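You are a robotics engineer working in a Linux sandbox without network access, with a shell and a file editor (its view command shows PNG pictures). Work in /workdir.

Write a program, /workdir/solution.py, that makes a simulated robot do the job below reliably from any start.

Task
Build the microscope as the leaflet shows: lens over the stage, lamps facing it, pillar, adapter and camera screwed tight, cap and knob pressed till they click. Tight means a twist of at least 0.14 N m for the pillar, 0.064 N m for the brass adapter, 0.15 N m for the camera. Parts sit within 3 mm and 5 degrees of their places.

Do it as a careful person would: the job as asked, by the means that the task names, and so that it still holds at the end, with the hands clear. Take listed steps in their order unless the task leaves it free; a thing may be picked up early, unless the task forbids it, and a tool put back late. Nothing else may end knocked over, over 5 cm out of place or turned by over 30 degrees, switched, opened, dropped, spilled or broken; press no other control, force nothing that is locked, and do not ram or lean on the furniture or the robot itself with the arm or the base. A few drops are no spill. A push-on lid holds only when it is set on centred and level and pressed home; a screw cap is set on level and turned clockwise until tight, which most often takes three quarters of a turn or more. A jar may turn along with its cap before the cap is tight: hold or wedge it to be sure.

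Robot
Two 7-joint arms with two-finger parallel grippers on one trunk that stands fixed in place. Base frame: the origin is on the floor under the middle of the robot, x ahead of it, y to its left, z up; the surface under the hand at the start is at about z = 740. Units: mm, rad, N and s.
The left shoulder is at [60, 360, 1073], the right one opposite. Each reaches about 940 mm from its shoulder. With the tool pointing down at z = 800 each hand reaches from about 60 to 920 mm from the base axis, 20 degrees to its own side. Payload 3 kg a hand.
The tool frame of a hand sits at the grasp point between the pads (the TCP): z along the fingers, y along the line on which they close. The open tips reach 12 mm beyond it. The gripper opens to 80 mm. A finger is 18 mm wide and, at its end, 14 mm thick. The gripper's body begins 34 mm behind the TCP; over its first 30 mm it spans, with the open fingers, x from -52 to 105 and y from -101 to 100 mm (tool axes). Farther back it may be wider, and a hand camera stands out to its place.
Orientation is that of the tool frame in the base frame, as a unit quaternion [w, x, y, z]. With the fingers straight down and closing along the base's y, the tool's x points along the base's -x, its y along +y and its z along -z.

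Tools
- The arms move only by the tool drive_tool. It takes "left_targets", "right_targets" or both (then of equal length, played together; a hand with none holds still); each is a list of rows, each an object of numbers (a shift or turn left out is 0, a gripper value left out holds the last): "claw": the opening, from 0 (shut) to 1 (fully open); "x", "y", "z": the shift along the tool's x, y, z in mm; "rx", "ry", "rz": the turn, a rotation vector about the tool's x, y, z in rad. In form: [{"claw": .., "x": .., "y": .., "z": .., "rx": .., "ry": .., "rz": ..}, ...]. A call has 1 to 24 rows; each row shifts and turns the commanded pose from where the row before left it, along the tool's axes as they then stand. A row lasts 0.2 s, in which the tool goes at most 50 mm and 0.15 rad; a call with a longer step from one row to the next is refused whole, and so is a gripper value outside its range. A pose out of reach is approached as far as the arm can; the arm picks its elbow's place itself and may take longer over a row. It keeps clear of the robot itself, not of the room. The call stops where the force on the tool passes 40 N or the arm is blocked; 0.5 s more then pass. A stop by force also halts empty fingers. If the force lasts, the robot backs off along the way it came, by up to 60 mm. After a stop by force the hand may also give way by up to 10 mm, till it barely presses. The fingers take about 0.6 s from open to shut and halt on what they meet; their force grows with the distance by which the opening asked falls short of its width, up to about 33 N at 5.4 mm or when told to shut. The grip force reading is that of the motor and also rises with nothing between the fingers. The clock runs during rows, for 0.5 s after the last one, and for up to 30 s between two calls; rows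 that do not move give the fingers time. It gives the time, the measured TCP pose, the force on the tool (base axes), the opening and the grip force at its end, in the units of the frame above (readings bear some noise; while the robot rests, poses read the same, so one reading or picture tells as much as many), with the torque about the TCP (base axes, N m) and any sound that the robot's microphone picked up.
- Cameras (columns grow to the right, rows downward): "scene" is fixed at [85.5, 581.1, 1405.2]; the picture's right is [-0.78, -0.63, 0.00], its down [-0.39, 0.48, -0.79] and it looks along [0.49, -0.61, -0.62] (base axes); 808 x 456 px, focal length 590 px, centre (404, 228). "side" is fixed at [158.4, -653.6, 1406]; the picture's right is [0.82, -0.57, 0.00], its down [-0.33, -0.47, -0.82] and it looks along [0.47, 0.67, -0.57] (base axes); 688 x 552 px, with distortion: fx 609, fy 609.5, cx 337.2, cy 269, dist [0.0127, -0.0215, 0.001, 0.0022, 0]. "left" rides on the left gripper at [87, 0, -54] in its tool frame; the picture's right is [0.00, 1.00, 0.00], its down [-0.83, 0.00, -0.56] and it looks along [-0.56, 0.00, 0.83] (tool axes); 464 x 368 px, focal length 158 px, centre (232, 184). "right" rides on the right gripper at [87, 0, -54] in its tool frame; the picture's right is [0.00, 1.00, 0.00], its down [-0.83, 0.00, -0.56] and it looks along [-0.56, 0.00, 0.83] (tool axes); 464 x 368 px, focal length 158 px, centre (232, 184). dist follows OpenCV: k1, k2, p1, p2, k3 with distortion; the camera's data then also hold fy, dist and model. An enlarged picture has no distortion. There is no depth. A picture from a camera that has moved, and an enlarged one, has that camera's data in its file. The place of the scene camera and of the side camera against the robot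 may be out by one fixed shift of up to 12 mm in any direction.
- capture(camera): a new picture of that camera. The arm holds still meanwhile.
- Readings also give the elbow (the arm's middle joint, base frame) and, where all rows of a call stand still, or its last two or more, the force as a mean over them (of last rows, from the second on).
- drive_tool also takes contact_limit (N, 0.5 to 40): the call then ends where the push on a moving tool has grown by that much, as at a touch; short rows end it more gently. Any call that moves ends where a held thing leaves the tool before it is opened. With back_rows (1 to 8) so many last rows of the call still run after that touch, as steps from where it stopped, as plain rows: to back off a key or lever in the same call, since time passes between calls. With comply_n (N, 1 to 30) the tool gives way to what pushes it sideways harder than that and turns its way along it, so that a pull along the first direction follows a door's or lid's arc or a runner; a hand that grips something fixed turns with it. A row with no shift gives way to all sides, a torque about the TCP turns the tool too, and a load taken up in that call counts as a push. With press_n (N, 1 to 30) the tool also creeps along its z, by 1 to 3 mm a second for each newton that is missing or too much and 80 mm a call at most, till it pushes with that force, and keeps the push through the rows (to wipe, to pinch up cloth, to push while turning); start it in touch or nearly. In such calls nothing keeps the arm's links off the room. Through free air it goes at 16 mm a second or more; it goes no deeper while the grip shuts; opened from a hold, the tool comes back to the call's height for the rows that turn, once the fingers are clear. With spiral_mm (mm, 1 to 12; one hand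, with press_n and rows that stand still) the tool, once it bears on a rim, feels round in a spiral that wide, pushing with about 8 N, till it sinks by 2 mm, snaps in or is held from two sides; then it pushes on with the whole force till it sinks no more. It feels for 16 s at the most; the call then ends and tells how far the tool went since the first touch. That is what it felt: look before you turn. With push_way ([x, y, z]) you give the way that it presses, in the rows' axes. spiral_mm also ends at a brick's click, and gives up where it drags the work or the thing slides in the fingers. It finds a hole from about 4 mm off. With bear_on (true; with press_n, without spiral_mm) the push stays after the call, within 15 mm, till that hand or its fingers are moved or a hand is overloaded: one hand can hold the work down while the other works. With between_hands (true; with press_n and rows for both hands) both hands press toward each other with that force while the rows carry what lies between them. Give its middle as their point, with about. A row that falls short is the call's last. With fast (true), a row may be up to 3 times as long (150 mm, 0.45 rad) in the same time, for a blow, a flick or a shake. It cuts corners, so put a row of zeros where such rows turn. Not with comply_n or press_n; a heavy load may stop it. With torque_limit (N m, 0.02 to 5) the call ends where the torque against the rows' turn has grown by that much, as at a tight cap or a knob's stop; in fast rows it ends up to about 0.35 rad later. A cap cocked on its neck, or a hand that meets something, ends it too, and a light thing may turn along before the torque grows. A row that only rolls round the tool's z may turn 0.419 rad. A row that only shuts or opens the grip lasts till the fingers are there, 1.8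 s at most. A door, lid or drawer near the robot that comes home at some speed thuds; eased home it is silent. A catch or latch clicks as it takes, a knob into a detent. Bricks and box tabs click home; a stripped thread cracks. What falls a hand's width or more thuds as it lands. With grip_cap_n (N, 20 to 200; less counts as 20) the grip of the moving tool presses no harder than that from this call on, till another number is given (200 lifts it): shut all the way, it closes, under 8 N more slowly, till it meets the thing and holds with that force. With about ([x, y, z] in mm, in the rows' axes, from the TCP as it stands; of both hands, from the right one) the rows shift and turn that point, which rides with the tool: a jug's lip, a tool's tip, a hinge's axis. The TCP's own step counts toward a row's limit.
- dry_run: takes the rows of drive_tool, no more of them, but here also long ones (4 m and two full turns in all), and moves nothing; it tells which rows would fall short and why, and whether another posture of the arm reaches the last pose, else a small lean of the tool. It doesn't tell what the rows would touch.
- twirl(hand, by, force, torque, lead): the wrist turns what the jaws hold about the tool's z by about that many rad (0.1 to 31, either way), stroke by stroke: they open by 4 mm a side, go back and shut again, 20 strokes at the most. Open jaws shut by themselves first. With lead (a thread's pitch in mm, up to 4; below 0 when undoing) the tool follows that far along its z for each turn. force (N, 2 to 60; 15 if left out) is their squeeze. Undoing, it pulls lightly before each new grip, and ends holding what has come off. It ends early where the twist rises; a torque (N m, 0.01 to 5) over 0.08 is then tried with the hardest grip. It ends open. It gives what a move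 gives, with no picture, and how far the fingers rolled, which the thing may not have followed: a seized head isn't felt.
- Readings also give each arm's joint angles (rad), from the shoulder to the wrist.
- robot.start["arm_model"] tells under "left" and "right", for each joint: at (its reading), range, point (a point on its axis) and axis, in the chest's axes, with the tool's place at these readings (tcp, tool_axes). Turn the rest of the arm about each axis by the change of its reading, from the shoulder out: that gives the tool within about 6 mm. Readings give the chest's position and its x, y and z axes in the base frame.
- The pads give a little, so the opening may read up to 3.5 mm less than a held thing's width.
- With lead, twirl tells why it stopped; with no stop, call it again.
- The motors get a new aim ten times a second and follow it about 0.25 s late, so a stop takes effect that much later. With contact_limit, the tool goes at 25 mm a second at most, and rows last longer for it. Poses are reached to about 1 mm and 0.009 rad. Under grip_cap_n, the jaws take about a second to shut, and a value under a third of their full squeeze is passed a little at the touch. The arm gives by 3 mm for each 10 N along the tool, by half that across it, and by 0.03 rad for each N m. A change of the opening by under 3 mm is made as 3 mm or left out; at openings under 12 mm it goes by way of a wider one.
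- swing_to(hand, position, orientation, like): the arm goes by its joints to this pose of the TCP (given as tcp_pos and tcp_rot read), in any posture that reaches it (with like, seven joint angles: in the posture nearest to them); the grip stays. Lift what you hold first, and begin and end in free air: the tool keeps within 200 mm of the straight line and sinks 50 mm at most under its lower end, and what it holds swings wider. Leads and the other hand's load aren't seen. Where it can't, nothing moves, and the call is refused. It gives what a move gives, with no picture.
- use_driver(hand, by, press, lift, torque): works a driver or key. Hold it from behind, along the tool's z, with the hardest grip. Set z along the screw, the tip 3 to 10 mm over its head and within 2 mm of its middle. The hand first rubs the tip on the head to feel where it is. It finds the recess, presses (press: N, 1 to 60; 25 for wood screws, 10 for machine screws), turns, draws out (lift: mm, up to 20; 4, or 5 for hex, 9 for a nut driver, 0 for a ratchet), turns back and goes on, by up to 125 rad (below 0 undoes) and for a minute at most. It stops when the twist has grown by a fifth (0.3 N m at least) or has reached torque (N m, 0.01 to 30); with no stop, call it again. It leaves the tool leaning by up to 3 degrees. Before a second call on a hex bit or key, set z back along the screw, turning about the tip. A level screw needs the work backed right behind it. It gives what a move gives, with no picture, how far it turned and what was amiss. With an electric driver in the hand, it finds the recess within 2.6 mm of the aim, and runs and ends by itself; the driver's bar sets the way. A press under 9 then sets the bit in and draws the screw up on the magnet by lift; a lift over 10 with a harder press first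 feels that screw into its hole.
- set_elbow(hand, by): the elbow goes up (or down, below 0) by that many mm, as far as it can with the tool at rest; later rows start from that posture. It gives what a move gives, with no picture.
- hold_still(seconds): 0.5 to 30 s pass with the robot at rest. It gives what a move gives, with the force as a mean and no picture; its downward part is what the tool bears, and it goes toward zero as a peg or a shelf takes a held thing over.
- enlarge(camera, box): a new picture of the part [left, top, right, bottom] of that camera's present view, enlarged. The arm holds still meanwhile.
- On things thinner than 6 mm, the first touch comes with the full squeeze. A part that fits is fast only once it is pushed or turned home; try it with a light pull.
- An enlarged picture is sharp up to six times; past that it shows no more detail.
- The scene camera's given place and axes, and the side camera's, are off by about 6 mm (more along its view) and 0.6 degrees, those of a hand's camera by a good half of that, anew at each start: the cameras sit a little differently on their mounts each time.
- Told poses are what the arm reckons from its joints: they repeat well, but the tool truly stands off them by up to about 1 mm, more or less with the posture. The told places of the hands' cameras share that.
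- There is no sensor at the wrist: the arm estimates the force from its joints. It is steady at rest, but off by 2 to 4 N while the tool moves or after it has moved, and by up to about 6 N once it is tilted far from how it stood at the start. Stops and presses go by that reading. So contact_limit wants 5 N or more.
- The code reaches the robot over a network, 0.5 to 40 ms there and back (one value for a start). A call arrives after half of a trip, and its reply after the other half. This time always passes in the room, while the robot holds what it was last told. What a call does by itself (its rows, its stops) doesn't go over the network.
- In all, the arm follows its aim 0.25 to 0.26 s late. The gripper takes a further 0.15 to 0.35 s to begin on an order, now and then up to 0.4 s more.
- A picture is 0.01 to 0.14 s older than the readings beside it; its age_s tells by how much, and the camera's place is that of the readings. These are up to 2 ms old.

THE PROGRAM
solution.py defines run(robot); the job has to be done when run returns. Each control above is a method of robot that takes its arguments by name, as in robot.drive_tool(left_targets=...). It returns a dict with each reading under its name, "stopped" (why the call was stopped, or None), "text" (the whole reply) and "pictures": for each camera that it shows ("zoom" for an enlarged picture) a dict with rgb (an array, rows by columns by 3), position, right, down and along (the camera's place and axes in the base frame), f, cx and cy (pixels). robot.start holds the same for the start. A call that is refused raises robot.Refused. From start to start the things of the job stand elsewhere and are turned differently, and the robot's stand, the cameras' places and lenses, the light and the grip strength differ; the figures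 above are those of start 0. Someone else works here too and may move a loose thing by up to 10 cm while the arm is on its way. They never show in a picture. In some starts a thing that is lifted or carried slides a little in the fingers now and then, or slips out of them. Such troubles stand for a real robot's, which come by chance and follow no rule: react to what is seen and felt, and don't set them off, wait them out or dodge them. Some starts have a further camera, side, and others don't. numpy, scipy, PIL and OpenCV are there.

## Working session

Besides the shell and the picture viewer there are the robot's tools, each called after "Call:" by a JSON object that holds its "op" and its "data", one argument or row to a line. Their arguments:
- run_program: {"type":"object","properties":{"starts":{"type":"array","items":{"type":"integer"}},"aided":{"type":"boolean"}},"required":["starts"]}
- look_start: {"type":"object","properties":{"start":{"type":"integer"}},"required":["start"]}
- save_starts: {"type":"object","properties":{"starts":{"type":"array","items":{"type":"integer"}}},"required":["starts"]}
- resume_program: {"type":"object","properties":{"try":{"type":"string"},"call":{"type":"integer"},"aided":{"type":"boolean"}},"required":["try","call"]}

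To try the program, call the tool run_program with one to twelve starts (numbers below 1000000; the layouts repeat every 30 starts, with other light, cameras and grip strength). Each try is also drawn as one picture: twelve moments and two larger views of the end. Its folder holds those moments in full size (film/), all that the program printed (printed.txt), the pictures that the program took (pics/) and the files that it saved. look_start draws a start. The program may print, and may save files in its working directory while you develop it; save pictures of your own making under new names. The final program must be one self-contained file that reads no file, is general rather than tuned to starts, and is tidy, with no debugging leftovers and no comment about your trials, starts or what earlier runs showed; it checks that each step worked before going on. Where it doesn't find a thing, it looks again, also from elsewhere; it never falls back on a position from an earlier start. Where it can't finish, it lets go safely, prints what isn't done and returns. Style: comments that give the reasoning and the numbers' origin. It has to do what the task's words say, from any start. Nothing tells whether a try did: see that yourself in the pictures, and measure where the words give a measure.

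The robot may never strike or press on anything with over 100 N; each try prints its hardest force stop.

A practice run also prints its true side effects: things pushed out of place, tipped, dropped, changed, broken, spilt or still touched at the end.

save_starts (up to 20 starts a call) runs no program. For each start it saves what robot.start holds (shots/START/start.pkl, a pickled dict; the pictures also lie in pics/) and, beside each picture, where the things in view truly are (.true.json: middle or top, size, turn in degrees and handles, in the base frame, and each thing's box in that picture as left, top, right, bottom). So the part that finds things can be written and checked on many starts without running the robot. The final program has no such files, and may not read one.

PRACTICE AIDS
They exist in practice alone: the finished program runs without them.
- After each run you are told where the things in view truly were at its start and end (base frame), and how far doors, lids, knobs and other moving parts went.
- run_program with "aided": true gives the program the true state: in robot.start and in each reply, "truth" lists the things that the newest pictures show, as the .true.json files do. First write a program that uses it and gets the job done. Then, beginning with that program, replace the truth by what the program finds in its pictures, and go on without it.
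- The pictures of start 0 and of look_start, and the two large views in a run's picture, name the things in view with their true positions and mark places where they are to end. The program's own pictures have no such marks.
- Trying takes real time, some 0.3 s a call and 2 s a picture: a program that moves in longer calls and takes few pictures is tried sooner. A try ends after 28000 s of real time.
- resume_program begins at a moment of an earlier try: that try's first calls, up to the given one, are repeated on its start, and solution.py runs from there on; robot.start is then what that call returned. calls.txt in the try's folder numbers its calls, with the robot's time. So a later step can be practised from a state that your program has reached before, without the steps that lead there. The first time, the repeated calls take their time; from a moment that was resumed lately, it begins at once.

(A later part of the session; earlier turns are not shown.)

```bash
cd /workdir; cat src/f_*.py src/g_*.py
```

```text
# ----------------------------------------------------------------------------
# Moving the arms. The robot keeps clear of itself only, so each move is checked
# here against all that is known to stand in the room.
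# ----------------------------------------------------------------------------

FREE_AIR = 25.0  # room kept around a swinging hand, whose path is known only roughly
HORIZON = 60.0   # room beyond this is not told apart
ROW_SHIFT, ROW_TURN, ROWS = 40.0, 0.14, 24  # just under what drive_tool takes
PARKING = {"left": (400, 500, 1150), "right": (400, -500, 1150)}  # out of the other hand's way and view
# The robot's platform with its mast and the two arms' bases.
TRUNK = Model([Box((-200, 190), (-520, 520), (0, 745), BLACK), Cylinder(90, 740, 1800, BLACK, frame=pose((-50, 0, 0)))]
              + [Cylinder(190, 740, 1000, LIGHT, frame=pose((60, y, 0))) for y in (360, -360)])


class Trouble(Exception):
    """Something went wrong that a new look and a new try may mend."""


class Rig:
    """The robot, its newest readings, and the things in the room."""

    def __init__(self, robot):
        self.robot, self.reading = robot, dict(robot.start)
        self.random = np.random.default_rng(0)
        self.clicks = 0
        self.things = [Thing("trunk", TRUNK, np.eye(4))]
        self.hands = left, right = Hand(self, "left"), Hand(self, "right")
        left.other, right.other = right, left

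    def call(self, control, **arguments):
        try:
            reply = getattr(self.robot, control)(**arguments)
        except self.robot.Refused as reason:
            raise Trouble(f"{control} was refused: {reason}") from None
        self.reading.update(reply)
        self.clicks += bool(re.search(r"heard:.*(snap|click)", reply["text"]))
        for hand in self.hands:
            if hand.held:
                hand.held.pose = hand.pose @ hand.hold
        return reply

    def rest(self, seconds=0.6):
        """The arms settle within about a second of a move's last row."""
        self.call("hold_still", seconds=seconds)

    def known(self, but=()):
        return [thing for thing in self.things if thing.pose is not None and not thing.astray and thing not in but]


def room_left(points, wanted, tools, things):
    """For each tool pose, the least gap between the things and points that ride with the tool."""
    tools = np.asarray(tools)
    middle = (points.min(0) + points.max(0)) / 2
    reach = np.linalg.norm(points - middle, axis=1).max() + HORIZON
    middles = tools[:, :3, :3] @ middle + tools[:, :3, 3]
    room = np.full(len(tools), HORIZON)
    for thing in things:
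        near = (thing.distance(middles, 0) < reach) & (room > -10)
        if near.any():
            placed = points @ tools[near, :3, :3].transpose(0, 2, 1) + tools[near, None, :3, 3]
            room[near] = np.minimum(room[near], (thing.distance(placed, HORIZON) - wanted).min(1))
    return room


class Hand:
    """One arm with its gripper, its camera, and what it holds."""

    def __init__(self, rig, side):
        self.rig, self.side, self.sign, self.other = rig, side, 1 if side == "left" else -1, None
        chest = pose(rig.reading["chest position"], np.transpose(rig.reading["chest axes"]))
        self.arm = Arm(rig.reading["arm_model"][side], chest)
        self.aim = self.pose              # the commanded pose, from which rows start
        self.wide = rig.reading["pictures"][side]                # the camera's data, not enlarged
        self.lens = inverse(self.pose) @ camera_pose(self.wide)  # its told pose in the tool frame
        self.mount = np.eye(4)            # its true pose in the told one
        self.cast = np.array([0, 0, 5.1])  # its colour cast and exposure, as MATERIALS counts them
        self.held = self.hold = None      # the thing in the fingers, and its pose in the tool frame
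        self.dock = None                  # where and how it was taken

    def read(self, name):
        return np.array(self.rig.reading[f"{self.side}_{name}"], float)

    @property
    def pose(self):
        return pose(self.read("tcp_pos"), Rotation.from_quat(np.roll(self.read("tcp_rot"), -1)).as_matrix())

    @property
    def posture(self):
        return self.read("joint angles")

    @property
    def width(self):
        return float(self.read("width"))

    # ---- Room

    def body(self, tool=None, posture=None, opening=None):
        """The hand and the arm as things, as they stand or as they would."""
        _, points, _ = self.arm.forward((self.posture if posture is None else posture)[None])
        joints, links = points[0, [0, 3, 4, 6]], []
        for a, b, radius in zip(joints, joints[1:], (80, 80, 60)):
            links.append(Cylinder(2 * radius, -0.7 * radius, np.linalg.norm(b - a) + 0.7 * radius, LIGHT,
                                  frame=pose(a, shortest_turn(Z, b - a))))
        shape = hand_shape(round(self.width if opening is None else opening))[0]
        return [Thing("hand", shape, self.pose if tool is None else tool), Thing("arm", Model(links), np.eye(4))]

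    def obstacles(self):
        return self.rig.known(but=[self.held]) + self.other.body()

    def room(self, tools, things, opening=None, load=None):
        """The room left at each pose for the hand, and for a load given as (model, pose in the tool frame)."""
        _, points, wanted = hand_shape(round(self.width if opening is None else opening))
        room = room_left(points, wanted, tools, things)
        if load:
            room = np.minimum(room, room_left(apply(load[1], load[0].shell), 0.0, tools, things))
        return room

    def arm_room(self, postures, things):
        centres, radii = self.arm.links(np.asarray(postures))
        return np.min([(thing.distance(centres, 150) - radii).min(1) for thing in things], axis=0)

    @property
    def load(self):
        return (self.held.model, self.hold) if self.held else None

    def way_out(self, tool, posture, way, things, opening=None, load=None):
        """The straight path from a pose into free air as (poses, postures), or None if it gets tighter on the way."""
        distances = np.r_[0:20:4, 20:330:12]
        path = np.array([shifted(tool, unit(way) * d) for d in distances])
        room = self.room(path, things, opening, load)
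        free = np.flatnonzero(room >= FREE_AIR + 3)
        if not len(free) or room[:free[0] + 1].min() < min(room[0] - 0.7, 1.5):
            return None
        path = path[:free[0] + 1]
        postures = self.arm.follow(posture, path)
        if postures is None:
            return None
        arm_room = self.arm_room(postures, things)
        return (path, postures) if arm_room.min() > min(arm_room[0] - 3, 0) else None

    # ---- Moves

    def _order(self, control, aim, **arguments):
        """Send a move and keep track of where the robot aims. Raises on the stops that nobody asked for."""
        reply = self.rig.call(control, **arguments)
        stop = reply["stopped"] or ""
        self.aim = self.pose if stop else aim
        if self.held and ("left the tool" in stop or self.width < 0.5 * self.dock.grip.width):
            raise self.lose()
        if "passed its limit" in stop or "blocked" in stop:
            raise Trouble(f"the {self.side} hand ran into something")
        gap, twist = pose_gap(self.pose, self.aim)
        if "out of reach" in reply["text"] and (gap > 4 or twist > 0.05) or gap > 20:
            self.aim = self.pose
            raise Trouble(f"the {self.side} hand fell {gap:.0f} mm short of its aim")
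        return stop

    def lose(self):
        part, self.held = self.held, None
        part.astray = True
        return Trouble(f"the {part.name} slipped out of the {self.side} hand")

    def drive(self, rows, aim, **options):
        return self._order("drive_tool", aim, **{f"{self.side}_targets": rows}, **options)

    def follow(self, path, **options):
        """Pass through poses that lie a row apart. Gives the reason if a limit ended the move."""
        for first in range(0, len(path), ROWS):
            poses = [self.aim, *path[first:first + ROWS]]
            steps = [inverse(a) @ b for a, b in zip(poses, poses[1:])]
            rows = [dict(zip(("x", "y", "z", "rx", "ry", "rz"), np.r_[s[:3, 3], turn_vector(s[:3, :3])].round(5).tolist()))
                    for s in steps]
            stop = self.drive(rows, poses[-1], **options)
            if stop:
                return stop
        return ""

    def move(self, goal, step=ROW_SHIFT, linger=0, **options):
        """Go straight to a pose, and stay there for some rows."""
        start = self.aim
        shift, spin = goal[:3, 3] - start[:3, 3], turn_vector(start[:3, :3].T @ goal[:3, :3])
        count = max(1, math.ceil(np.linalg.norm(shift) / step), math.ceil(np.linalg.norm(spin) / ROW_TURN))

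        def between(share):
            return pose(start[:3, 3] + share * shift, start[:3, :3] @ turn(share * spin))

        stop = self.follow([between(min(1, (i + 1) / count)) for i in range(count + linger)], **options)
        if "row's line" in stop:  # after a touch the robot aims at the nearest point of its way
            self.aim = between((self.aim[:3, 3] - start[:3, 3]) @ shift / max(shift @ shift, 1e-6))
        return stop

    def grip(self, opening):
        self.drive([{"claw": min(1.0, opening / FULL_OPENING)}], self.aim)

    def swing(self, tool, posture):
        quaternion = np.roll(Rotation.from_matrix(tool[:3, :3]).as_quat(), 1)
        self._order("swing_to", tool, hand=self.side, position=tool[:3, 3].tolist(), orientation=quaternion.tolist(),
                    like=posture.tolist())

    def back_off(self, first=Z):
        """Leave a tight place in a straight line, the given way if that is clear."""
        things, back = self.obstacles(), -self.aim[:3, 2]
        for way in (first, Z, back, Z + back, Z - X, -X, Z + Y, Z - Y, Y, -Y):
            found = np.linalg.norm(way) > 0.1 and self.way_out(self.aim, self.posture, way, things, load=self.load)
            if found:
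                if len(found[0]) > 1:
                    self.move(found[0][-1], step=25)
                return
        self.move(shifted(self.aim, unit(first) * 60), step=10, contact_limit=10)

    def _leg(self, a, b, things, slack):
        """The way between two postures with all joints in step, as (poses, postures, room); None if it isn't clear."""
        postures = np.linspace(a, b, 3 + int(np.abs(b - a).max() / 0.05))
        tools = self.arm.forward(postures)[0]
        if self.arm_room(postures, things).min() < slack[1]:
            return None
        room = self.room(tools, things, load=self.load)
        return (tools, postures, room) if room.min() >= slack[0] else None

    def _route(self, goal):
        """Clear legs to a posture, by A* over raised copies of both ends and random postures near them."""
        things, ends = self.obstacles(), np.array([self.posture, goal])
        tools = self.arm.forward(ends)[0]
        slack = (min(FREE_AIR - 5, self.room(tools, things, load=self.load).min() - 2),
                 min(10, self.arm_room(ends, things).min() - 5))
        stops = list(ends) + [self.parked()[1]]
        for tool, posture in zip(tools, ends):
            for way in (Z, Z - X):
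                raised = self.arm.follow(posture, [shifted(tool, way * d) for d in (50, 110, 190)])
                stops += [] if raised is None else list(raised)
        for extra in (0, 40):
            blend = self.rig.random.uniform(size=(extra, 1))
            noise = self.rig.random.normal(size=(extra, 7)) * 0.35 - 0.25 * np.eye(7)[1]
            stops += list(np.clip(blend * ends[0] + (1 - blend) * ends[1] + noise, self.arm.low, self.arm.high))
            queue, reached = [(0.0, 0.0, 0, 0)], {}
            while queue and 1 not in reached:
                _, cost, stop, before = heapq.heappop(queue)
                leg = stop not in reached and (stop == 0 or self._leg(stops[before], stops[stop], things, slack))
                if leg:
                    reached[stop] = reached[before] + [leg] if stop else []
                    for i, posture in enumerate(stops):
                        so_far = cost + np.linalg.norm(posture - stops[stop]) + 0.2
                        heapq.heappush(queue, (so_far + np.linalg.norm(goal - posture), so_far, i, stop))
            if 1 in reached:
                return reached[1]
        raise Trouble(f"no clear way for the {self.side} arm")

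    def travel(self, tool, posture):
        """Go through free air to a pose, in swings so short that a straight path would be clear as well."""
        self.back_off()
        swings = []
        for tools, postures, room in self._route(posture):
            places, first = tools[:, :3, 3], 0
            while first < len(places) - 1:
                last = len(places) - 1
                while last > first + 1:
                    chord = np.linspace(places[first], places[last], last - first + 1)
                    bulge = np.linalg.norm(places[first:last + 1] - chord, axis=1)
                    if (bulge < 0.7 * room[first:last + 1]).all():
                        break
                    last -= 1
                swings.append((tools[last], postures[last]))
                first = last
        for stop in swings[:-1] + [(tool, posture)]:
            self.swing(*stop)

    @functools.lru_cache(maxsize=None)
    def parked(self):
        tool = pose(PARKING[self.side], tool_axes(0))
        return tool, self.arm.solve([tool])[0][0]

    def park(self):
        if pose_gap(self.pose, self.parked()[0])[0] > 20:
            self.travel(*self.parked())
# ----------------------------------------------------------------------------
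# Looking. Only the hand cameras are used: they get close, and what is measured
# with a hand's own camera shares that arm's errors, which then cancel.
# ----------------------------------------------------------------------------

LOOK_DISTANCES = (165, 210, 270, 340, 420)
SHARPEST_ZOOM = 6


def snap(hand, points, border):
    """A picture from where the hand stands, enlarged to the points and a border (mm) around them."""
    wide = hand.wide
    local = apply(inverse(hand.pose @ hand.lens @ hand.mount), points)
    depth = np.maximum(local[:, 2:], 20.0)
    pixels, pad = wide["f"] * local[:, :2] / depth + [wide["cx"], wide["cy"]], wide["f"] * border / depth
    size = np.array(wide["rgb"].shape[1::-1], float)
    low, high = np.clip((pixels - pad).min(0), 0, size), np.clip((pixels + pad).max(0), 0, size)
    span = size * max(((high - low) / size).max(), 1 / SHARPEST_ZOOM)
    corner = np.clip((low + high - span) / 2, 0, size - span)
    reply = hand.rig.call("enlarge", camera=hand.side, box=[round(v) for v in np.r_[corner, corner + span]])
    return View(reply["pictures"]["zoom"], hand)


def aimed(hand, target, yaw, tilt, distance):
    """The tool pose from which the camera looks straight at the target."""
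    axes = tool_axes(yaw, tilt)
    return pose(target - axes @ apply(hand.lens, Z * distance), axes)


def take_stand(hand, tools, costs, subject=None):
    """Go to the cheapest of the poses that is in free air and in reach, counting what it hides of the subject."""
    things = hand.obstacles()
    order = np.argsort(costs)
    best = (math.inf, None, None)
    for batch in np.array_split(order, math.ceil(len(order) / 12)):
        if costs[batch[0]] > best[0]:
            break
        batch = batch[hand.room(tools[batch], things, load=hand.load) >= FREE_AIR + 3]
        for i, postures in zip(batch, hand.arm.solve(tools[batch]) if len(batch) else []):
            for posture in postures[:1]:
                cost = costs[i] + hand.arm.strain(posture) + 0.15 * np.abs(posture - hand.posture).max()
                if subject:
                    cost += 4 * hidden_share(subject, apply(tools[i], EYE), things)
                if cost < best[0] and hand.arm_room([posture], things)[0] > 15:
                    best = (cost, tools[i], posture)
    if best[1] is None:
        raise Trouble(f"no place for the {hand.side} hand to look from")
    hand.travel(*best[1:])
    hand.rig.rest()


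def hidden_share(subject, eye, things):
    points, normals, areas, _ = subject.model.samples
    points, normals = apply(subject.pose, points), normals @ subject.pose[:3, :3].T
    weights = areas * np.maximum((normals * unit(eye - points)).sum(1), 0)
    return weights @ hidden(points, eye, [thing for thing in things if thing is not subject]) / weights.sum()


def look_from(hand, target, yaw, tilt, distance):
    """Stand for a look at a point, as near as can be to the given direction and distance."""
    options = np.array(list(itertools.product((0, -0.2, 0.2, -0.4, 0.4, -0.7, 0.7), (0, -0.15, 0.15, -0.3),
                                              (0, 30, 60, 100, 150))))
    tools = np.array([aimed(hand, target, *(option + [yaw, tilt, distance])) for option in options])
    take_stand(hand, tools, np.abs(options) @ [4, 8, 0.015])


def close_up(hand, thing, earlier=(), border=18.0):
    """A near picture of a thing, from another side than the earlier views."""
    middle = thing.middle
    options = np.array(list(itertools.product(np.arange(-180, 180, 15) * DEG, (0, 0.3, -0.25), LOOK_DISTANCES)))
    options = options[options[:, 2] > 1.9 * thing.model.radius]
    tools = np.array([aimed(hand, middle, *option) for option in options])
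    costs = options[:, 2] / 120 + 0.8 * np.abs(options[:, 1] - 0.1)
    for view in earlier:
        costs += 2.5 * np.maximum(np.cos(options[:, 0] - heading(middle - view.pose[:3, 3])), 0)
    take_stand(hand, tools, costs, thing)
    return snap(hand, apply(thing.pose, thing.model.shell), border)
```

```bash
cd /workdir; cat src/h_*.py src/i_*.py src/j_*.py
```

```text
# ----------------------------------------------------------------------------
# Finding things on the bench
# ----------------------------------------------------------------------------

TABLE_HEIGHT = 740.0  # roughly, from the task; the foot's measured pose takes over once it is found
PART_AREA = ((-185, -390), (285, 400))  # where parts can lie, in the foot's frame
LEAFLET_AREA = ((180, -170), (360, 170))
SURE = 0.5  # share of its edges that a thing meets when it is truly there: right fits meet 0.6 to 1, wrong places 0.3
FAINT = 0.2  # merit under which a part counts as not seen
KIT = [("camera", CAMERA), ("cap", CAP), ("adapter", ADAPTER), ("focus arm", FOCUS_ARM), ("pillar", PILLAR),
       ("disc", DISC), ("lens", LENS), ("sleeve", SLEEVE), ("lamp", LAMP), ("lamp", LAMP), ("knob", KNOB)]


@functools.lru_cache(maxsize=None)
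def resting_attitudes(model):
    """On each of its six sides or leaning, as over the board's edge; every 20 degrees."""
    found, leaning = [], [X - 2 * Z, 2 * X - Z] if model.round or len(model.alike) > 1 else []
    for down, yaw in itertools.product([-Z, Z, X, -X, Y, -Y] + leaning, range(0, 360, 20)):
        attitude = turn(Z * yaw * DEG) @ shortest_turn(down, -Z)
        if all(model.twist(attitude, other) > 0.15 for other in found):
            found.append(attitude)
    return found


def square(middle, reach):
    return middle[:2] + reach * np.array([[-1, -1], [1, 1]])


class Bench:
    """The foot with all that is fixed around it, the leaflet, and the parts."""

    def __init__(self, rig):
        self.rig = rig
        self.foot, self.board, self.table = Thing("foot", FOOT), Thing("board", WORK_BOARD), Thing("table", TABLE)
        self.leaflet = Thing("leaflet", LEAFLET, margin=2.0)
        self.parts = [Thing(name, model) for name, model in KIT]
        self.fixed = [self.foot, self.board, self.table, self.leaflet]  # and the parts, once they are built in
        self.unseen = Thing("unseen room", None)
        rig.things += self.fixed + self.parts + [self.unseen]

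    def scenery(self, but=()):
        return [thing for thing in self.rig.known(but) if thing in self.fixed + self.parts]

    def area(self, box):
        """A box in the board's frame as one in the base frame."""
        corners = apply(self.board.pose, [(x, y, 0) for x, _ in box for _, y in box])
        return np.array([corners.min(0), corners.max(0)])[:, :2]

    def floor(self, points):
        """The height of the table, the board, the pedestal or the foot under each point."""
        local = apply(inverse(self.board.pose), points[..., :2] @ np.eye(2, 3) + self.board.pose[2, 3] * Z)
        height = np.full(local.shape[:-1], TABLE_TOP)
        for solid, top in zip(WORK_BOARD.solids[:2] + FOOT.solids[:1], (BOARD_TOP, BOARD_TOP + 8, 0)):
            local[..., 2] = top - 1
            height[solid.distance(apply(solid.back, local)) < 0] = top
        return height + self.board.pose[2, 3]

    def find_level(self, model, views, box, height, yaws, step):
        """Where a large thing may stand level at a known height, the best pose first."""
        evidence = Evidence(views, [])
        guesses = sweep(evidence, model, [turn(Z * yaw) for yaw in yaws], box,
                        lambda points: np.full(points.shape[:-1], height), step, 6)
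        found = [climb(evidence.judge(model, guess), guess, model.middle, (step, step, 0, 0, 0, 0.05), self.rig.random)
                 for guess in guesses]
        return [at for _, at in sorted(found, key=lambda entry: -entry[0])]

    def find_leaflet(self, views):
        """The leaflet only matters as an obstacle."""
        height = self.board.pose[2, 3] + TABLE_TOP - 1
        guesses = self.find_level(LEAFLET_ON_MAT, views, self.area(LEAFLET_AREA), height, np.arange(-24, 25, 3) * DEG, 8)
        if self.best_fit(self.leaflet, guesses, views, (10, 10, 0.3, 0.0005, 0.0005, 0.04), scale=2.2) < SURE:
            raise Trouble("the leaflet was not found")

    def best_fit(self, thing, guesses, views, spread, scale=1.0, merit=lambda at: 0.0):
        """Fit the thing by its edges from each guess and keep the best; gives the share of its edges that met.
        As edges hold on to whatever lies nearest, the best fits are shaken and fitted again."""
        model, others = thing.model, self.scenery(but=[thing])
        for reaches, keep, shakes in (((5, 3, 1.8), 5, 3), ((4, 2.5, 1.5), 2, 5), ((4, 2.5, 1.5), 3, 0), (FINE, 1, 0)):
            fits = []
            for thing.pose in guesses:
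                fits.append((*fit_edges(thing, views, others, spread, scale * np.array(reaches)), thing.pose))
            usual = np.median([count for _, count, _ in fits]) + 1
            # An edge that is met speaks for a pose as much as one that is missed speaks against it.
            fits.sort(key=lambda fit: (0.5 - fit[0]) * fit[1] / usual - merit(fit[2]))
            best = []
            for _, _, at in fits:
                if len(best) < keep and not any(model.alike_poses(at, other) for other in best):
                    best.append(at)
            guesses = best + [model.changed(at, 0.8 * self.rig.random.normal(size=6) * spread) for at in best * shakes]
        thing.pose = guesses[0]
        return fits[0][0]

    def candidates(self, part, views, box, count):
        """Where the part may lie within a box, by its colours: (merit, pose), the best first."""
        model, evidence, found = part.model, Evidence(views, self.scenery(but=[part])), []

        def merit(poses):
            points = model.samples[0][::2] @ poses[:, :3, :3].transpose(0, 2, 1) + poses[:, None, :3, 3]
            gap = (points[..., 2] - self.floor(points)).min(1)
            return judge(poses) - 0.015 * np.maximum(gap - 2, 0) - 0.03 * np.maximum(-gap - 1, 0)

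        step, swivel = float(np.clip(model.radius / 7, 4, 8)), min(0.25, 9 / model.radius)
        for guess in sweep(evidence, model, resting_attitudes(model), box, self.floor, step, count):
            judge = evidence.judge(model, guess)
            found.append(climb(merit, guess, model.middle, [4] * 3 + [swivel] * 3, self.rig.random))
        return sorted(found, key=lambda entry: -entry[0])

    def assign(self, parts, views, box):
        """Find the parts in views from afar. A small part's shape fits into a larger one's outline, so whichever
        explains the most goes first, and those that wanted the same place look again."""
        def best(part):
            others, fits = self.scenery(but=[part]), []
            evidence, guesses = Evidence(views, others), [at for _, at in self.candidates(part, views, box, 8)]
            if part.model is PILLAR:  # standing, it mirrors the board and has no colour to be found by
                guesses.append(self.board.pose @ pose(PILLAR_PEG))
            for part.pose in guesses:
                showing = [view for view in views if view.inside(view.project(part.middle)[0])] or views[:1]
                share, _ = fit_edges(part, showing, others, (4, 4, 3, 0.15, 0.15, 0.15), (5, 3, 2, 1.5))
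                fits.append((evidence.merit(part.model, part.pose) + share - 0.5, part.pose))
            part.pose = None
            return max(fits, key=lambda fit: fit[0])

        for part in parts:
            part.pose = None
        waiting = {part: best(part) for part in parts}
        while waiting:
            part = max(waiting, key=lambda p: waiting[p][0] * p.model.radius)
            merit, at = waiting.pop(part)
            if merit > FAINT:
                part.pose, part.margin, part.astray = at, 3.0, False
                for other, (_, wanted) in waiting.items():
                    if part.distance(apply(wanted, other.model.shell), 5).min() < 2:
                        waiting[other] = best(other)

    def pinpoint(self, part, views):
        """Find the part within 25 mm of where it is believed to be. Gives the share of its edges that met.

        Colours hardly tell which way up a stubby part is, so every attitude that they allow is tried."""
        model, evidence = part.model, Evidence(views, self.scenery(but=[part]))
        found = self.candidates(part, views, square(part.middle, 25), 6)
        guesses = [model.changed(at, np.r_[0, 0, 0, flip * at[:3, 0]])
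                   for at in [part.pose] + [at for _, at in found[:3]] for flip in (0, math.pi)]
        top, middle = found[0][0], apply(found[0][1], model.middle)
        tumbled = [pose(middle - a @ model.middle, a) for a in resting_attitudes(model)]
        guesses += [at for at in tumbled if evidence.merit(model, at) > top - (0.5 if at[2, 2] > 0.99 else 0.3)]
        return self.best_fit(part, guesses, views, np.repeat([4, min(0.25, 7 / model.radius)], 3),
                             merit=lambda at: 0.5 * evidence.merit(model, at) + 0.04 * at[2, 2])
# ----------------------------------------------------------------------------
# Where to look
# ----------------------------------------------------------------------------

WORKSPACE = ((400, -250), (800, 300))  # where a foot could stand for both arms to work on it
# Room that may hold something before it has been looked at: parts as high as the pillar, and the leaflet behind them.
UNSEEN_TABLE = Model([Box((250, 700), (-1000, 1000), (600, 935), MAT), Box((700, 1200), (-1000, 1000), (600, 1015), MAT)])
UNSEEN_BENCH = Model([Box((-200, 215), (-1000, 1000), (-100, 165), MAT),
                      Box((0, 100), (-330, 330), (0, 300), MAT, frame=pose((185, 0, TABLE_TOP), turn(Y * 27 * DEG)))])


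def explore(bench, attempt):
    """The first look round: the foot, the cameras' mounts, the leaflet, the parts. Each attempt looks from elsewhere."""
    rig, foot = bench.rig, bench.foot
    for thing in bench.fixed:
        thing.pose = None
    bench.unseen.model, bench.unseen.pose = UNSEEN_TABLE, np.eye(4)
    views = []
    for hand in rig.hands:
        hand.other.park()
        look_from(hand, np.array([580, hand.sign * (60 + 90 * attempt), TABLE_HEIGHT]), -0.5 * hand.sign, 0, 520)
        views.append(View(rig.call("capture", camera=hand.side)["pictures"][hand.side], hand))
    at = bench.find_level(FOOT_ON_BOARD, views, WORKSPACE, TABLE_HEIGHT, np.arange(-30, 31, 6) * DEG, 14)[0]
    foot.pose = bench.board.pose = bench.table.pose = bench.unseen.pose = at
    bench.unseen.model = UNSEEN_BENCH

    # The foot seen from all round is the gauge for the cameras, which sit up to 8 mm off their told places.
    gauge, views = [], []
    for hand in rig.hands[::-1]:
        hand.other.park()
        for yaw, tilt, distance in ((40, 0, 340), (0, 25, 400), (0, -30, 320), (-45, 10, 340), (-95, 0, 340)):
            look_from(hand, foot.middle, hand.sign * (yaw + 7 * attempt) * DEG, tilt * DEG, distance)
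            gauge.append(snap(hand, apply(at, FOOT.shell), 25))
            if tilt > 20:  # this one also sees the leaflet
                views.append(snap(hand, apply(at, [(x, y, z) for x, z in ((200, -24), (380, 240)) for y in (-310, 310)]), 0))
        views += scan(bench, hand)
    share, _ = fit_edges(foot, gauge, [], (10, 10, 10, 0.01, 0.01, 0.1), (20, 14, 10, 7, 5, 3, 2, 1.5, 1.2, 1), True)
    if share < SURE:
        raise Trouble("the foot was not found")
    bench.board.pose = bench.table.pose = foot.pose
    bench.find_leaflet(views)
    bench.assign(bench.parts, views, bench.area(PART_AREA))
    bench.unseen.pose = None


def scan(bench, hand):
    """Views of the hand's half of the bench: four cells, each from two sides."""
    cells, views = [(-70, 90), (-70, 270), (145, 270), (145, 90)], []
    for yaw, order in ((-45, cells), (25, cells[::-1])):
        for x, y in order:
            views.append(look_over(hand, apply(bench.board.pose, (x, hand.sign * y, -10)), yaw, 105))
    return views


def look_over(hand, middle, yaw, reach):
    """A steep view of a square of the bench; the yaw is varied a little, so that no two searches see the same."""
    look_from(hand, middle, hand.sign * (yaw + hand.rig.random.uniform(-8, 8)) * DEG, -8 * DEG, 340)
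    return snap(hand, middle + reach * np.array([X + Y, X - Y, Y - X, -X - Y]), 0)


def nearer_hands(rig, point):
    return sorted(rig.hands, key=lambda hand: -hand.sign * point[1])


def search(bench, part, everywhere):
    """Look for a part around where it was last, or for all the loose parts all over the bench."""
    if everywhere or part.pose is None:
        views = []
        for hand in bench.rig.hands:
            hand.other.park()
            views += scan(bench, hand)
        bench.assign([p for p in bench.parts if p not in bench.fixed], views, bench.area(PART_AREA))
    else:
        middle, hand = np.append(part.middle[:2], bench.floor(part.middle)), nearer_hands(bench.rig, part.middle)[0]
        hand.other.park()
        views = [look_over(hand, middle, yaw, 150) for yaw in (-70, 0, 60)]
        bench.assign([part], views, square(middle, 150))


def close_ups(hand, thing, border=18.0):
    hand.other.park()
    first = close_up(hand, thing, [], border)
    return [first, close_up(hand, thing, [first], border)]


def locate(bench, part):
    """Measure a part's pose from near by. Where it isn't, search for it, farther each time."""
    for searches in range(4):
        if part.pose is not None and not part.astray:
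            believed = part.pose
            if bench.pinpoint(part, close_ups(nearer_hands(bench.rig, part.middle)[0], part)) > SURE:
                part.margin = 1.0
                return
            part.pose, part.astray = believed, True
        if searches < 3:
            search(bench, part, everywhere=searches > 0)
    raise Trouble(f"the {part.name} was not found")
# ----------------------------------------------------------------------------
# Grips, and the ways to and from them
# ----------------------------------------------------------------------------

# Where each part can be taken: a point between the pads, the width there, and the yaws of the closing line.
# The first bite is the one for building it in; it leaves the finger tips clear of the part's mate.
BITES = {
    DISC: [((0, 0, 8), 58, [0])],
    KNOB: [((0, 0, 11), 21.7, [0])],
    PILLAR: [((0, 0, 151), 25, [0]), ((0, 0, 95), 25, [0])],
    SLEEVE: [((0, 0, 60), 36, [0]), ((0, 0, 25), 36, [0])],
    FOCUS_ARM: [((-PILLAR_X, 0, 8), 56, [0, 180]), ((0, 0, 20), 42, [0, 180])],
    CAP: [((0, 0, 10), 30, [0])],
    LENS: [((0, 0, 63), 50, [0]), ((0, 0, 40), 39.8, [0]), ((0, 0, 22), 39.8, [0])],
    ADAPTER: [((0, 0, 19), 34, [0]), ((0, 0, 6), 34, [0])],
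    CAMERA: [((0, 0, 32), 44, [0]), ((0, 0, 19), 44, [0])],
    LAMP: [((0, 0, 50), 17.5, [0, 180]), ((0, 0, 23), 17.5, [0, 90, 180, 270])]}
# Parts are built in from straight above, so that they can be pressed and turned. A lamp only drops in and may be
# held aslant; the sleeve has to be held from the side, as the pillar passes through it.
BUILDING_TILTS = {LAMP: range(-45, 46, 15), SLEEVE: (-90, -75, 75, 90)}
LEAST_ROOM = 0.8  # between the open fingers and anything else; they have to reach to a millimetre from the ground
STEEPEST = 80 * DEG  # beyond this lean of the tool the wrist meets the table


class Grip:
    """A way to hold a part: the tool's pose in the part's frame."""

    def __init__(self, tool, width, tilt=0, cost=0.0, builds=False):
        self.tool, self.width, self.tilt, self.cost, self.builds = tool, width, tilt, cost, builds


@functools.lru_cache(maxsize=None)
def grips(model):
    """Each bite with the tool tilted every 15 degrees about the closing line, and drawn back by up to 10 mm."""
    found = []
    for i, (point, width, yaws) in enumerate(BITES[model]):
        _, hand, wanted = hand_shape(round(width + 2))
        for yaw, tilt, back in itertools.product(yaws, range(-165, 181, 15), (0, 2.5, 5, 7.5, 10)):
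            axes = tool_axes(yaw * DEG, tilt * DEG)
            tool = pose(point - back * axes[:, 2], axes)
            if (model.distance(apply(tool, hand)) - wanted).min() > 0:
                builds = i == 0 and tilt in BUILDING_TILTS.get(model, [0])
                found.append(Grip(tool, width, tilt, 0.04 * abs(back - 4), builds))
    return found


def twins(model, at):
    """The poses that can't be told from this one; a round part's first has its y level, for fingers to close along."""
    spins = [0.0]
    if model.round:
        spins = heading(at[2]) * (abs(at[2, 2]) < 0.99) + np.arange(0, 360, 15) * DEG
    return [at @ pose(model.middle, turn(Z * spin) @ same) @ pose(-model.middle) for same in model.alike for spin in spins]


class Dock:
    """A hand at a part. Its straight ways, with open fingers and with the part, end at a (pose, posture) in free air."""

    def __init__(self, hand, at, grip, opening, posture, empty, loaded, cost):
        self.hand, self.at, self.grip, self.opening, self.posture, self.cost = hand, at, grip, opening, posture, cost
        self.empty, self.loaded = [way and (way[0][-1], way[1][-1]) for way in (empty, loaded)]


def find_dock(hand, part, at, grip, lift=True, also=()):
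    """The dock for a part at a pose, or None if there is no room or no reach. The other hand is taken to be away."""
    tool, things = at @ grip.tool, hand.rig.known(but=[part]) + list(also)
    for spare in (14, 8):
        opening = min(grip.width + spare, FULL_OPENING)
        room, higher = hand.room([tool, shifted(tool, 8 * Z)], things, opening)
        if room >= LEAST_ROOM:
            break
    if room < LEAST_ROOM or hand.room([tool], things, grip.width)[0] < LEAST_ROOM:
        return None
    with_part = things + [Thing(part.name, part.model, at)]
    for posture in hand.arm.solve([tool])[0]:
        if hand.arm_room([posture], things)[0] < 0:
            continue
        empty = (hand.way_out(tool, posture, -tool[:3, 2], with_part, opening)
                 or hand.way_out(tool, posture, Z, with_part, opening))
        loaded = empty and lift and hand.way_out(tool, posture, Z, things, grip.width, (part.model, inverse(grip.tool)))
        if empty and (loaded or not lift):
            # The ground is always near, so the room to the sides is judged a little higher up.
            cost = hand.arm.strain(posture) + 0.25 * max(0, 9 - higher) + 0.1 * (14 - spare)
            return Dock(hand, at, grip, opening, posture, empty, loaded, cost)
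    return None


def docks(hand, part, options, wanted=lambda grip: True, lift=True):
    """The docks for options (pose, grip, cost), the best first; each is worked out only when its turn may have come."""
    queue = []
    for i, (at, grip, cost) in enumerate(options):
        axes = at[:3, :3] @ grip.tool[:3, :3]
        if -axes[2, 2] > math.cos(STEEPEST):
            queue.append((cost + grip.cost + 0.8 * math.acos(min(1, -axes[2, 2])) + 0.2 * (1 - axes[1, 1]), i, None))
    heapq.heapify(queue)
    while queue:
        cost, i, dock = heapq.heappop(queue)
        if dock:
            yield dock
        elif wanted(options[i][1]):
            dock = find_dock(hand, part, *options[i][:2], lift)
            if dock:
                heapq.heappush(queue, (cost + max(0, dock.cost - 0.15), i, dock))


def pick_ups(hand, part, at, wanted):
    return docks(hand, part, [(twin, grip, 0) for twin in twins(part.model, at) for grip in grips(part.model)], wanted)
```

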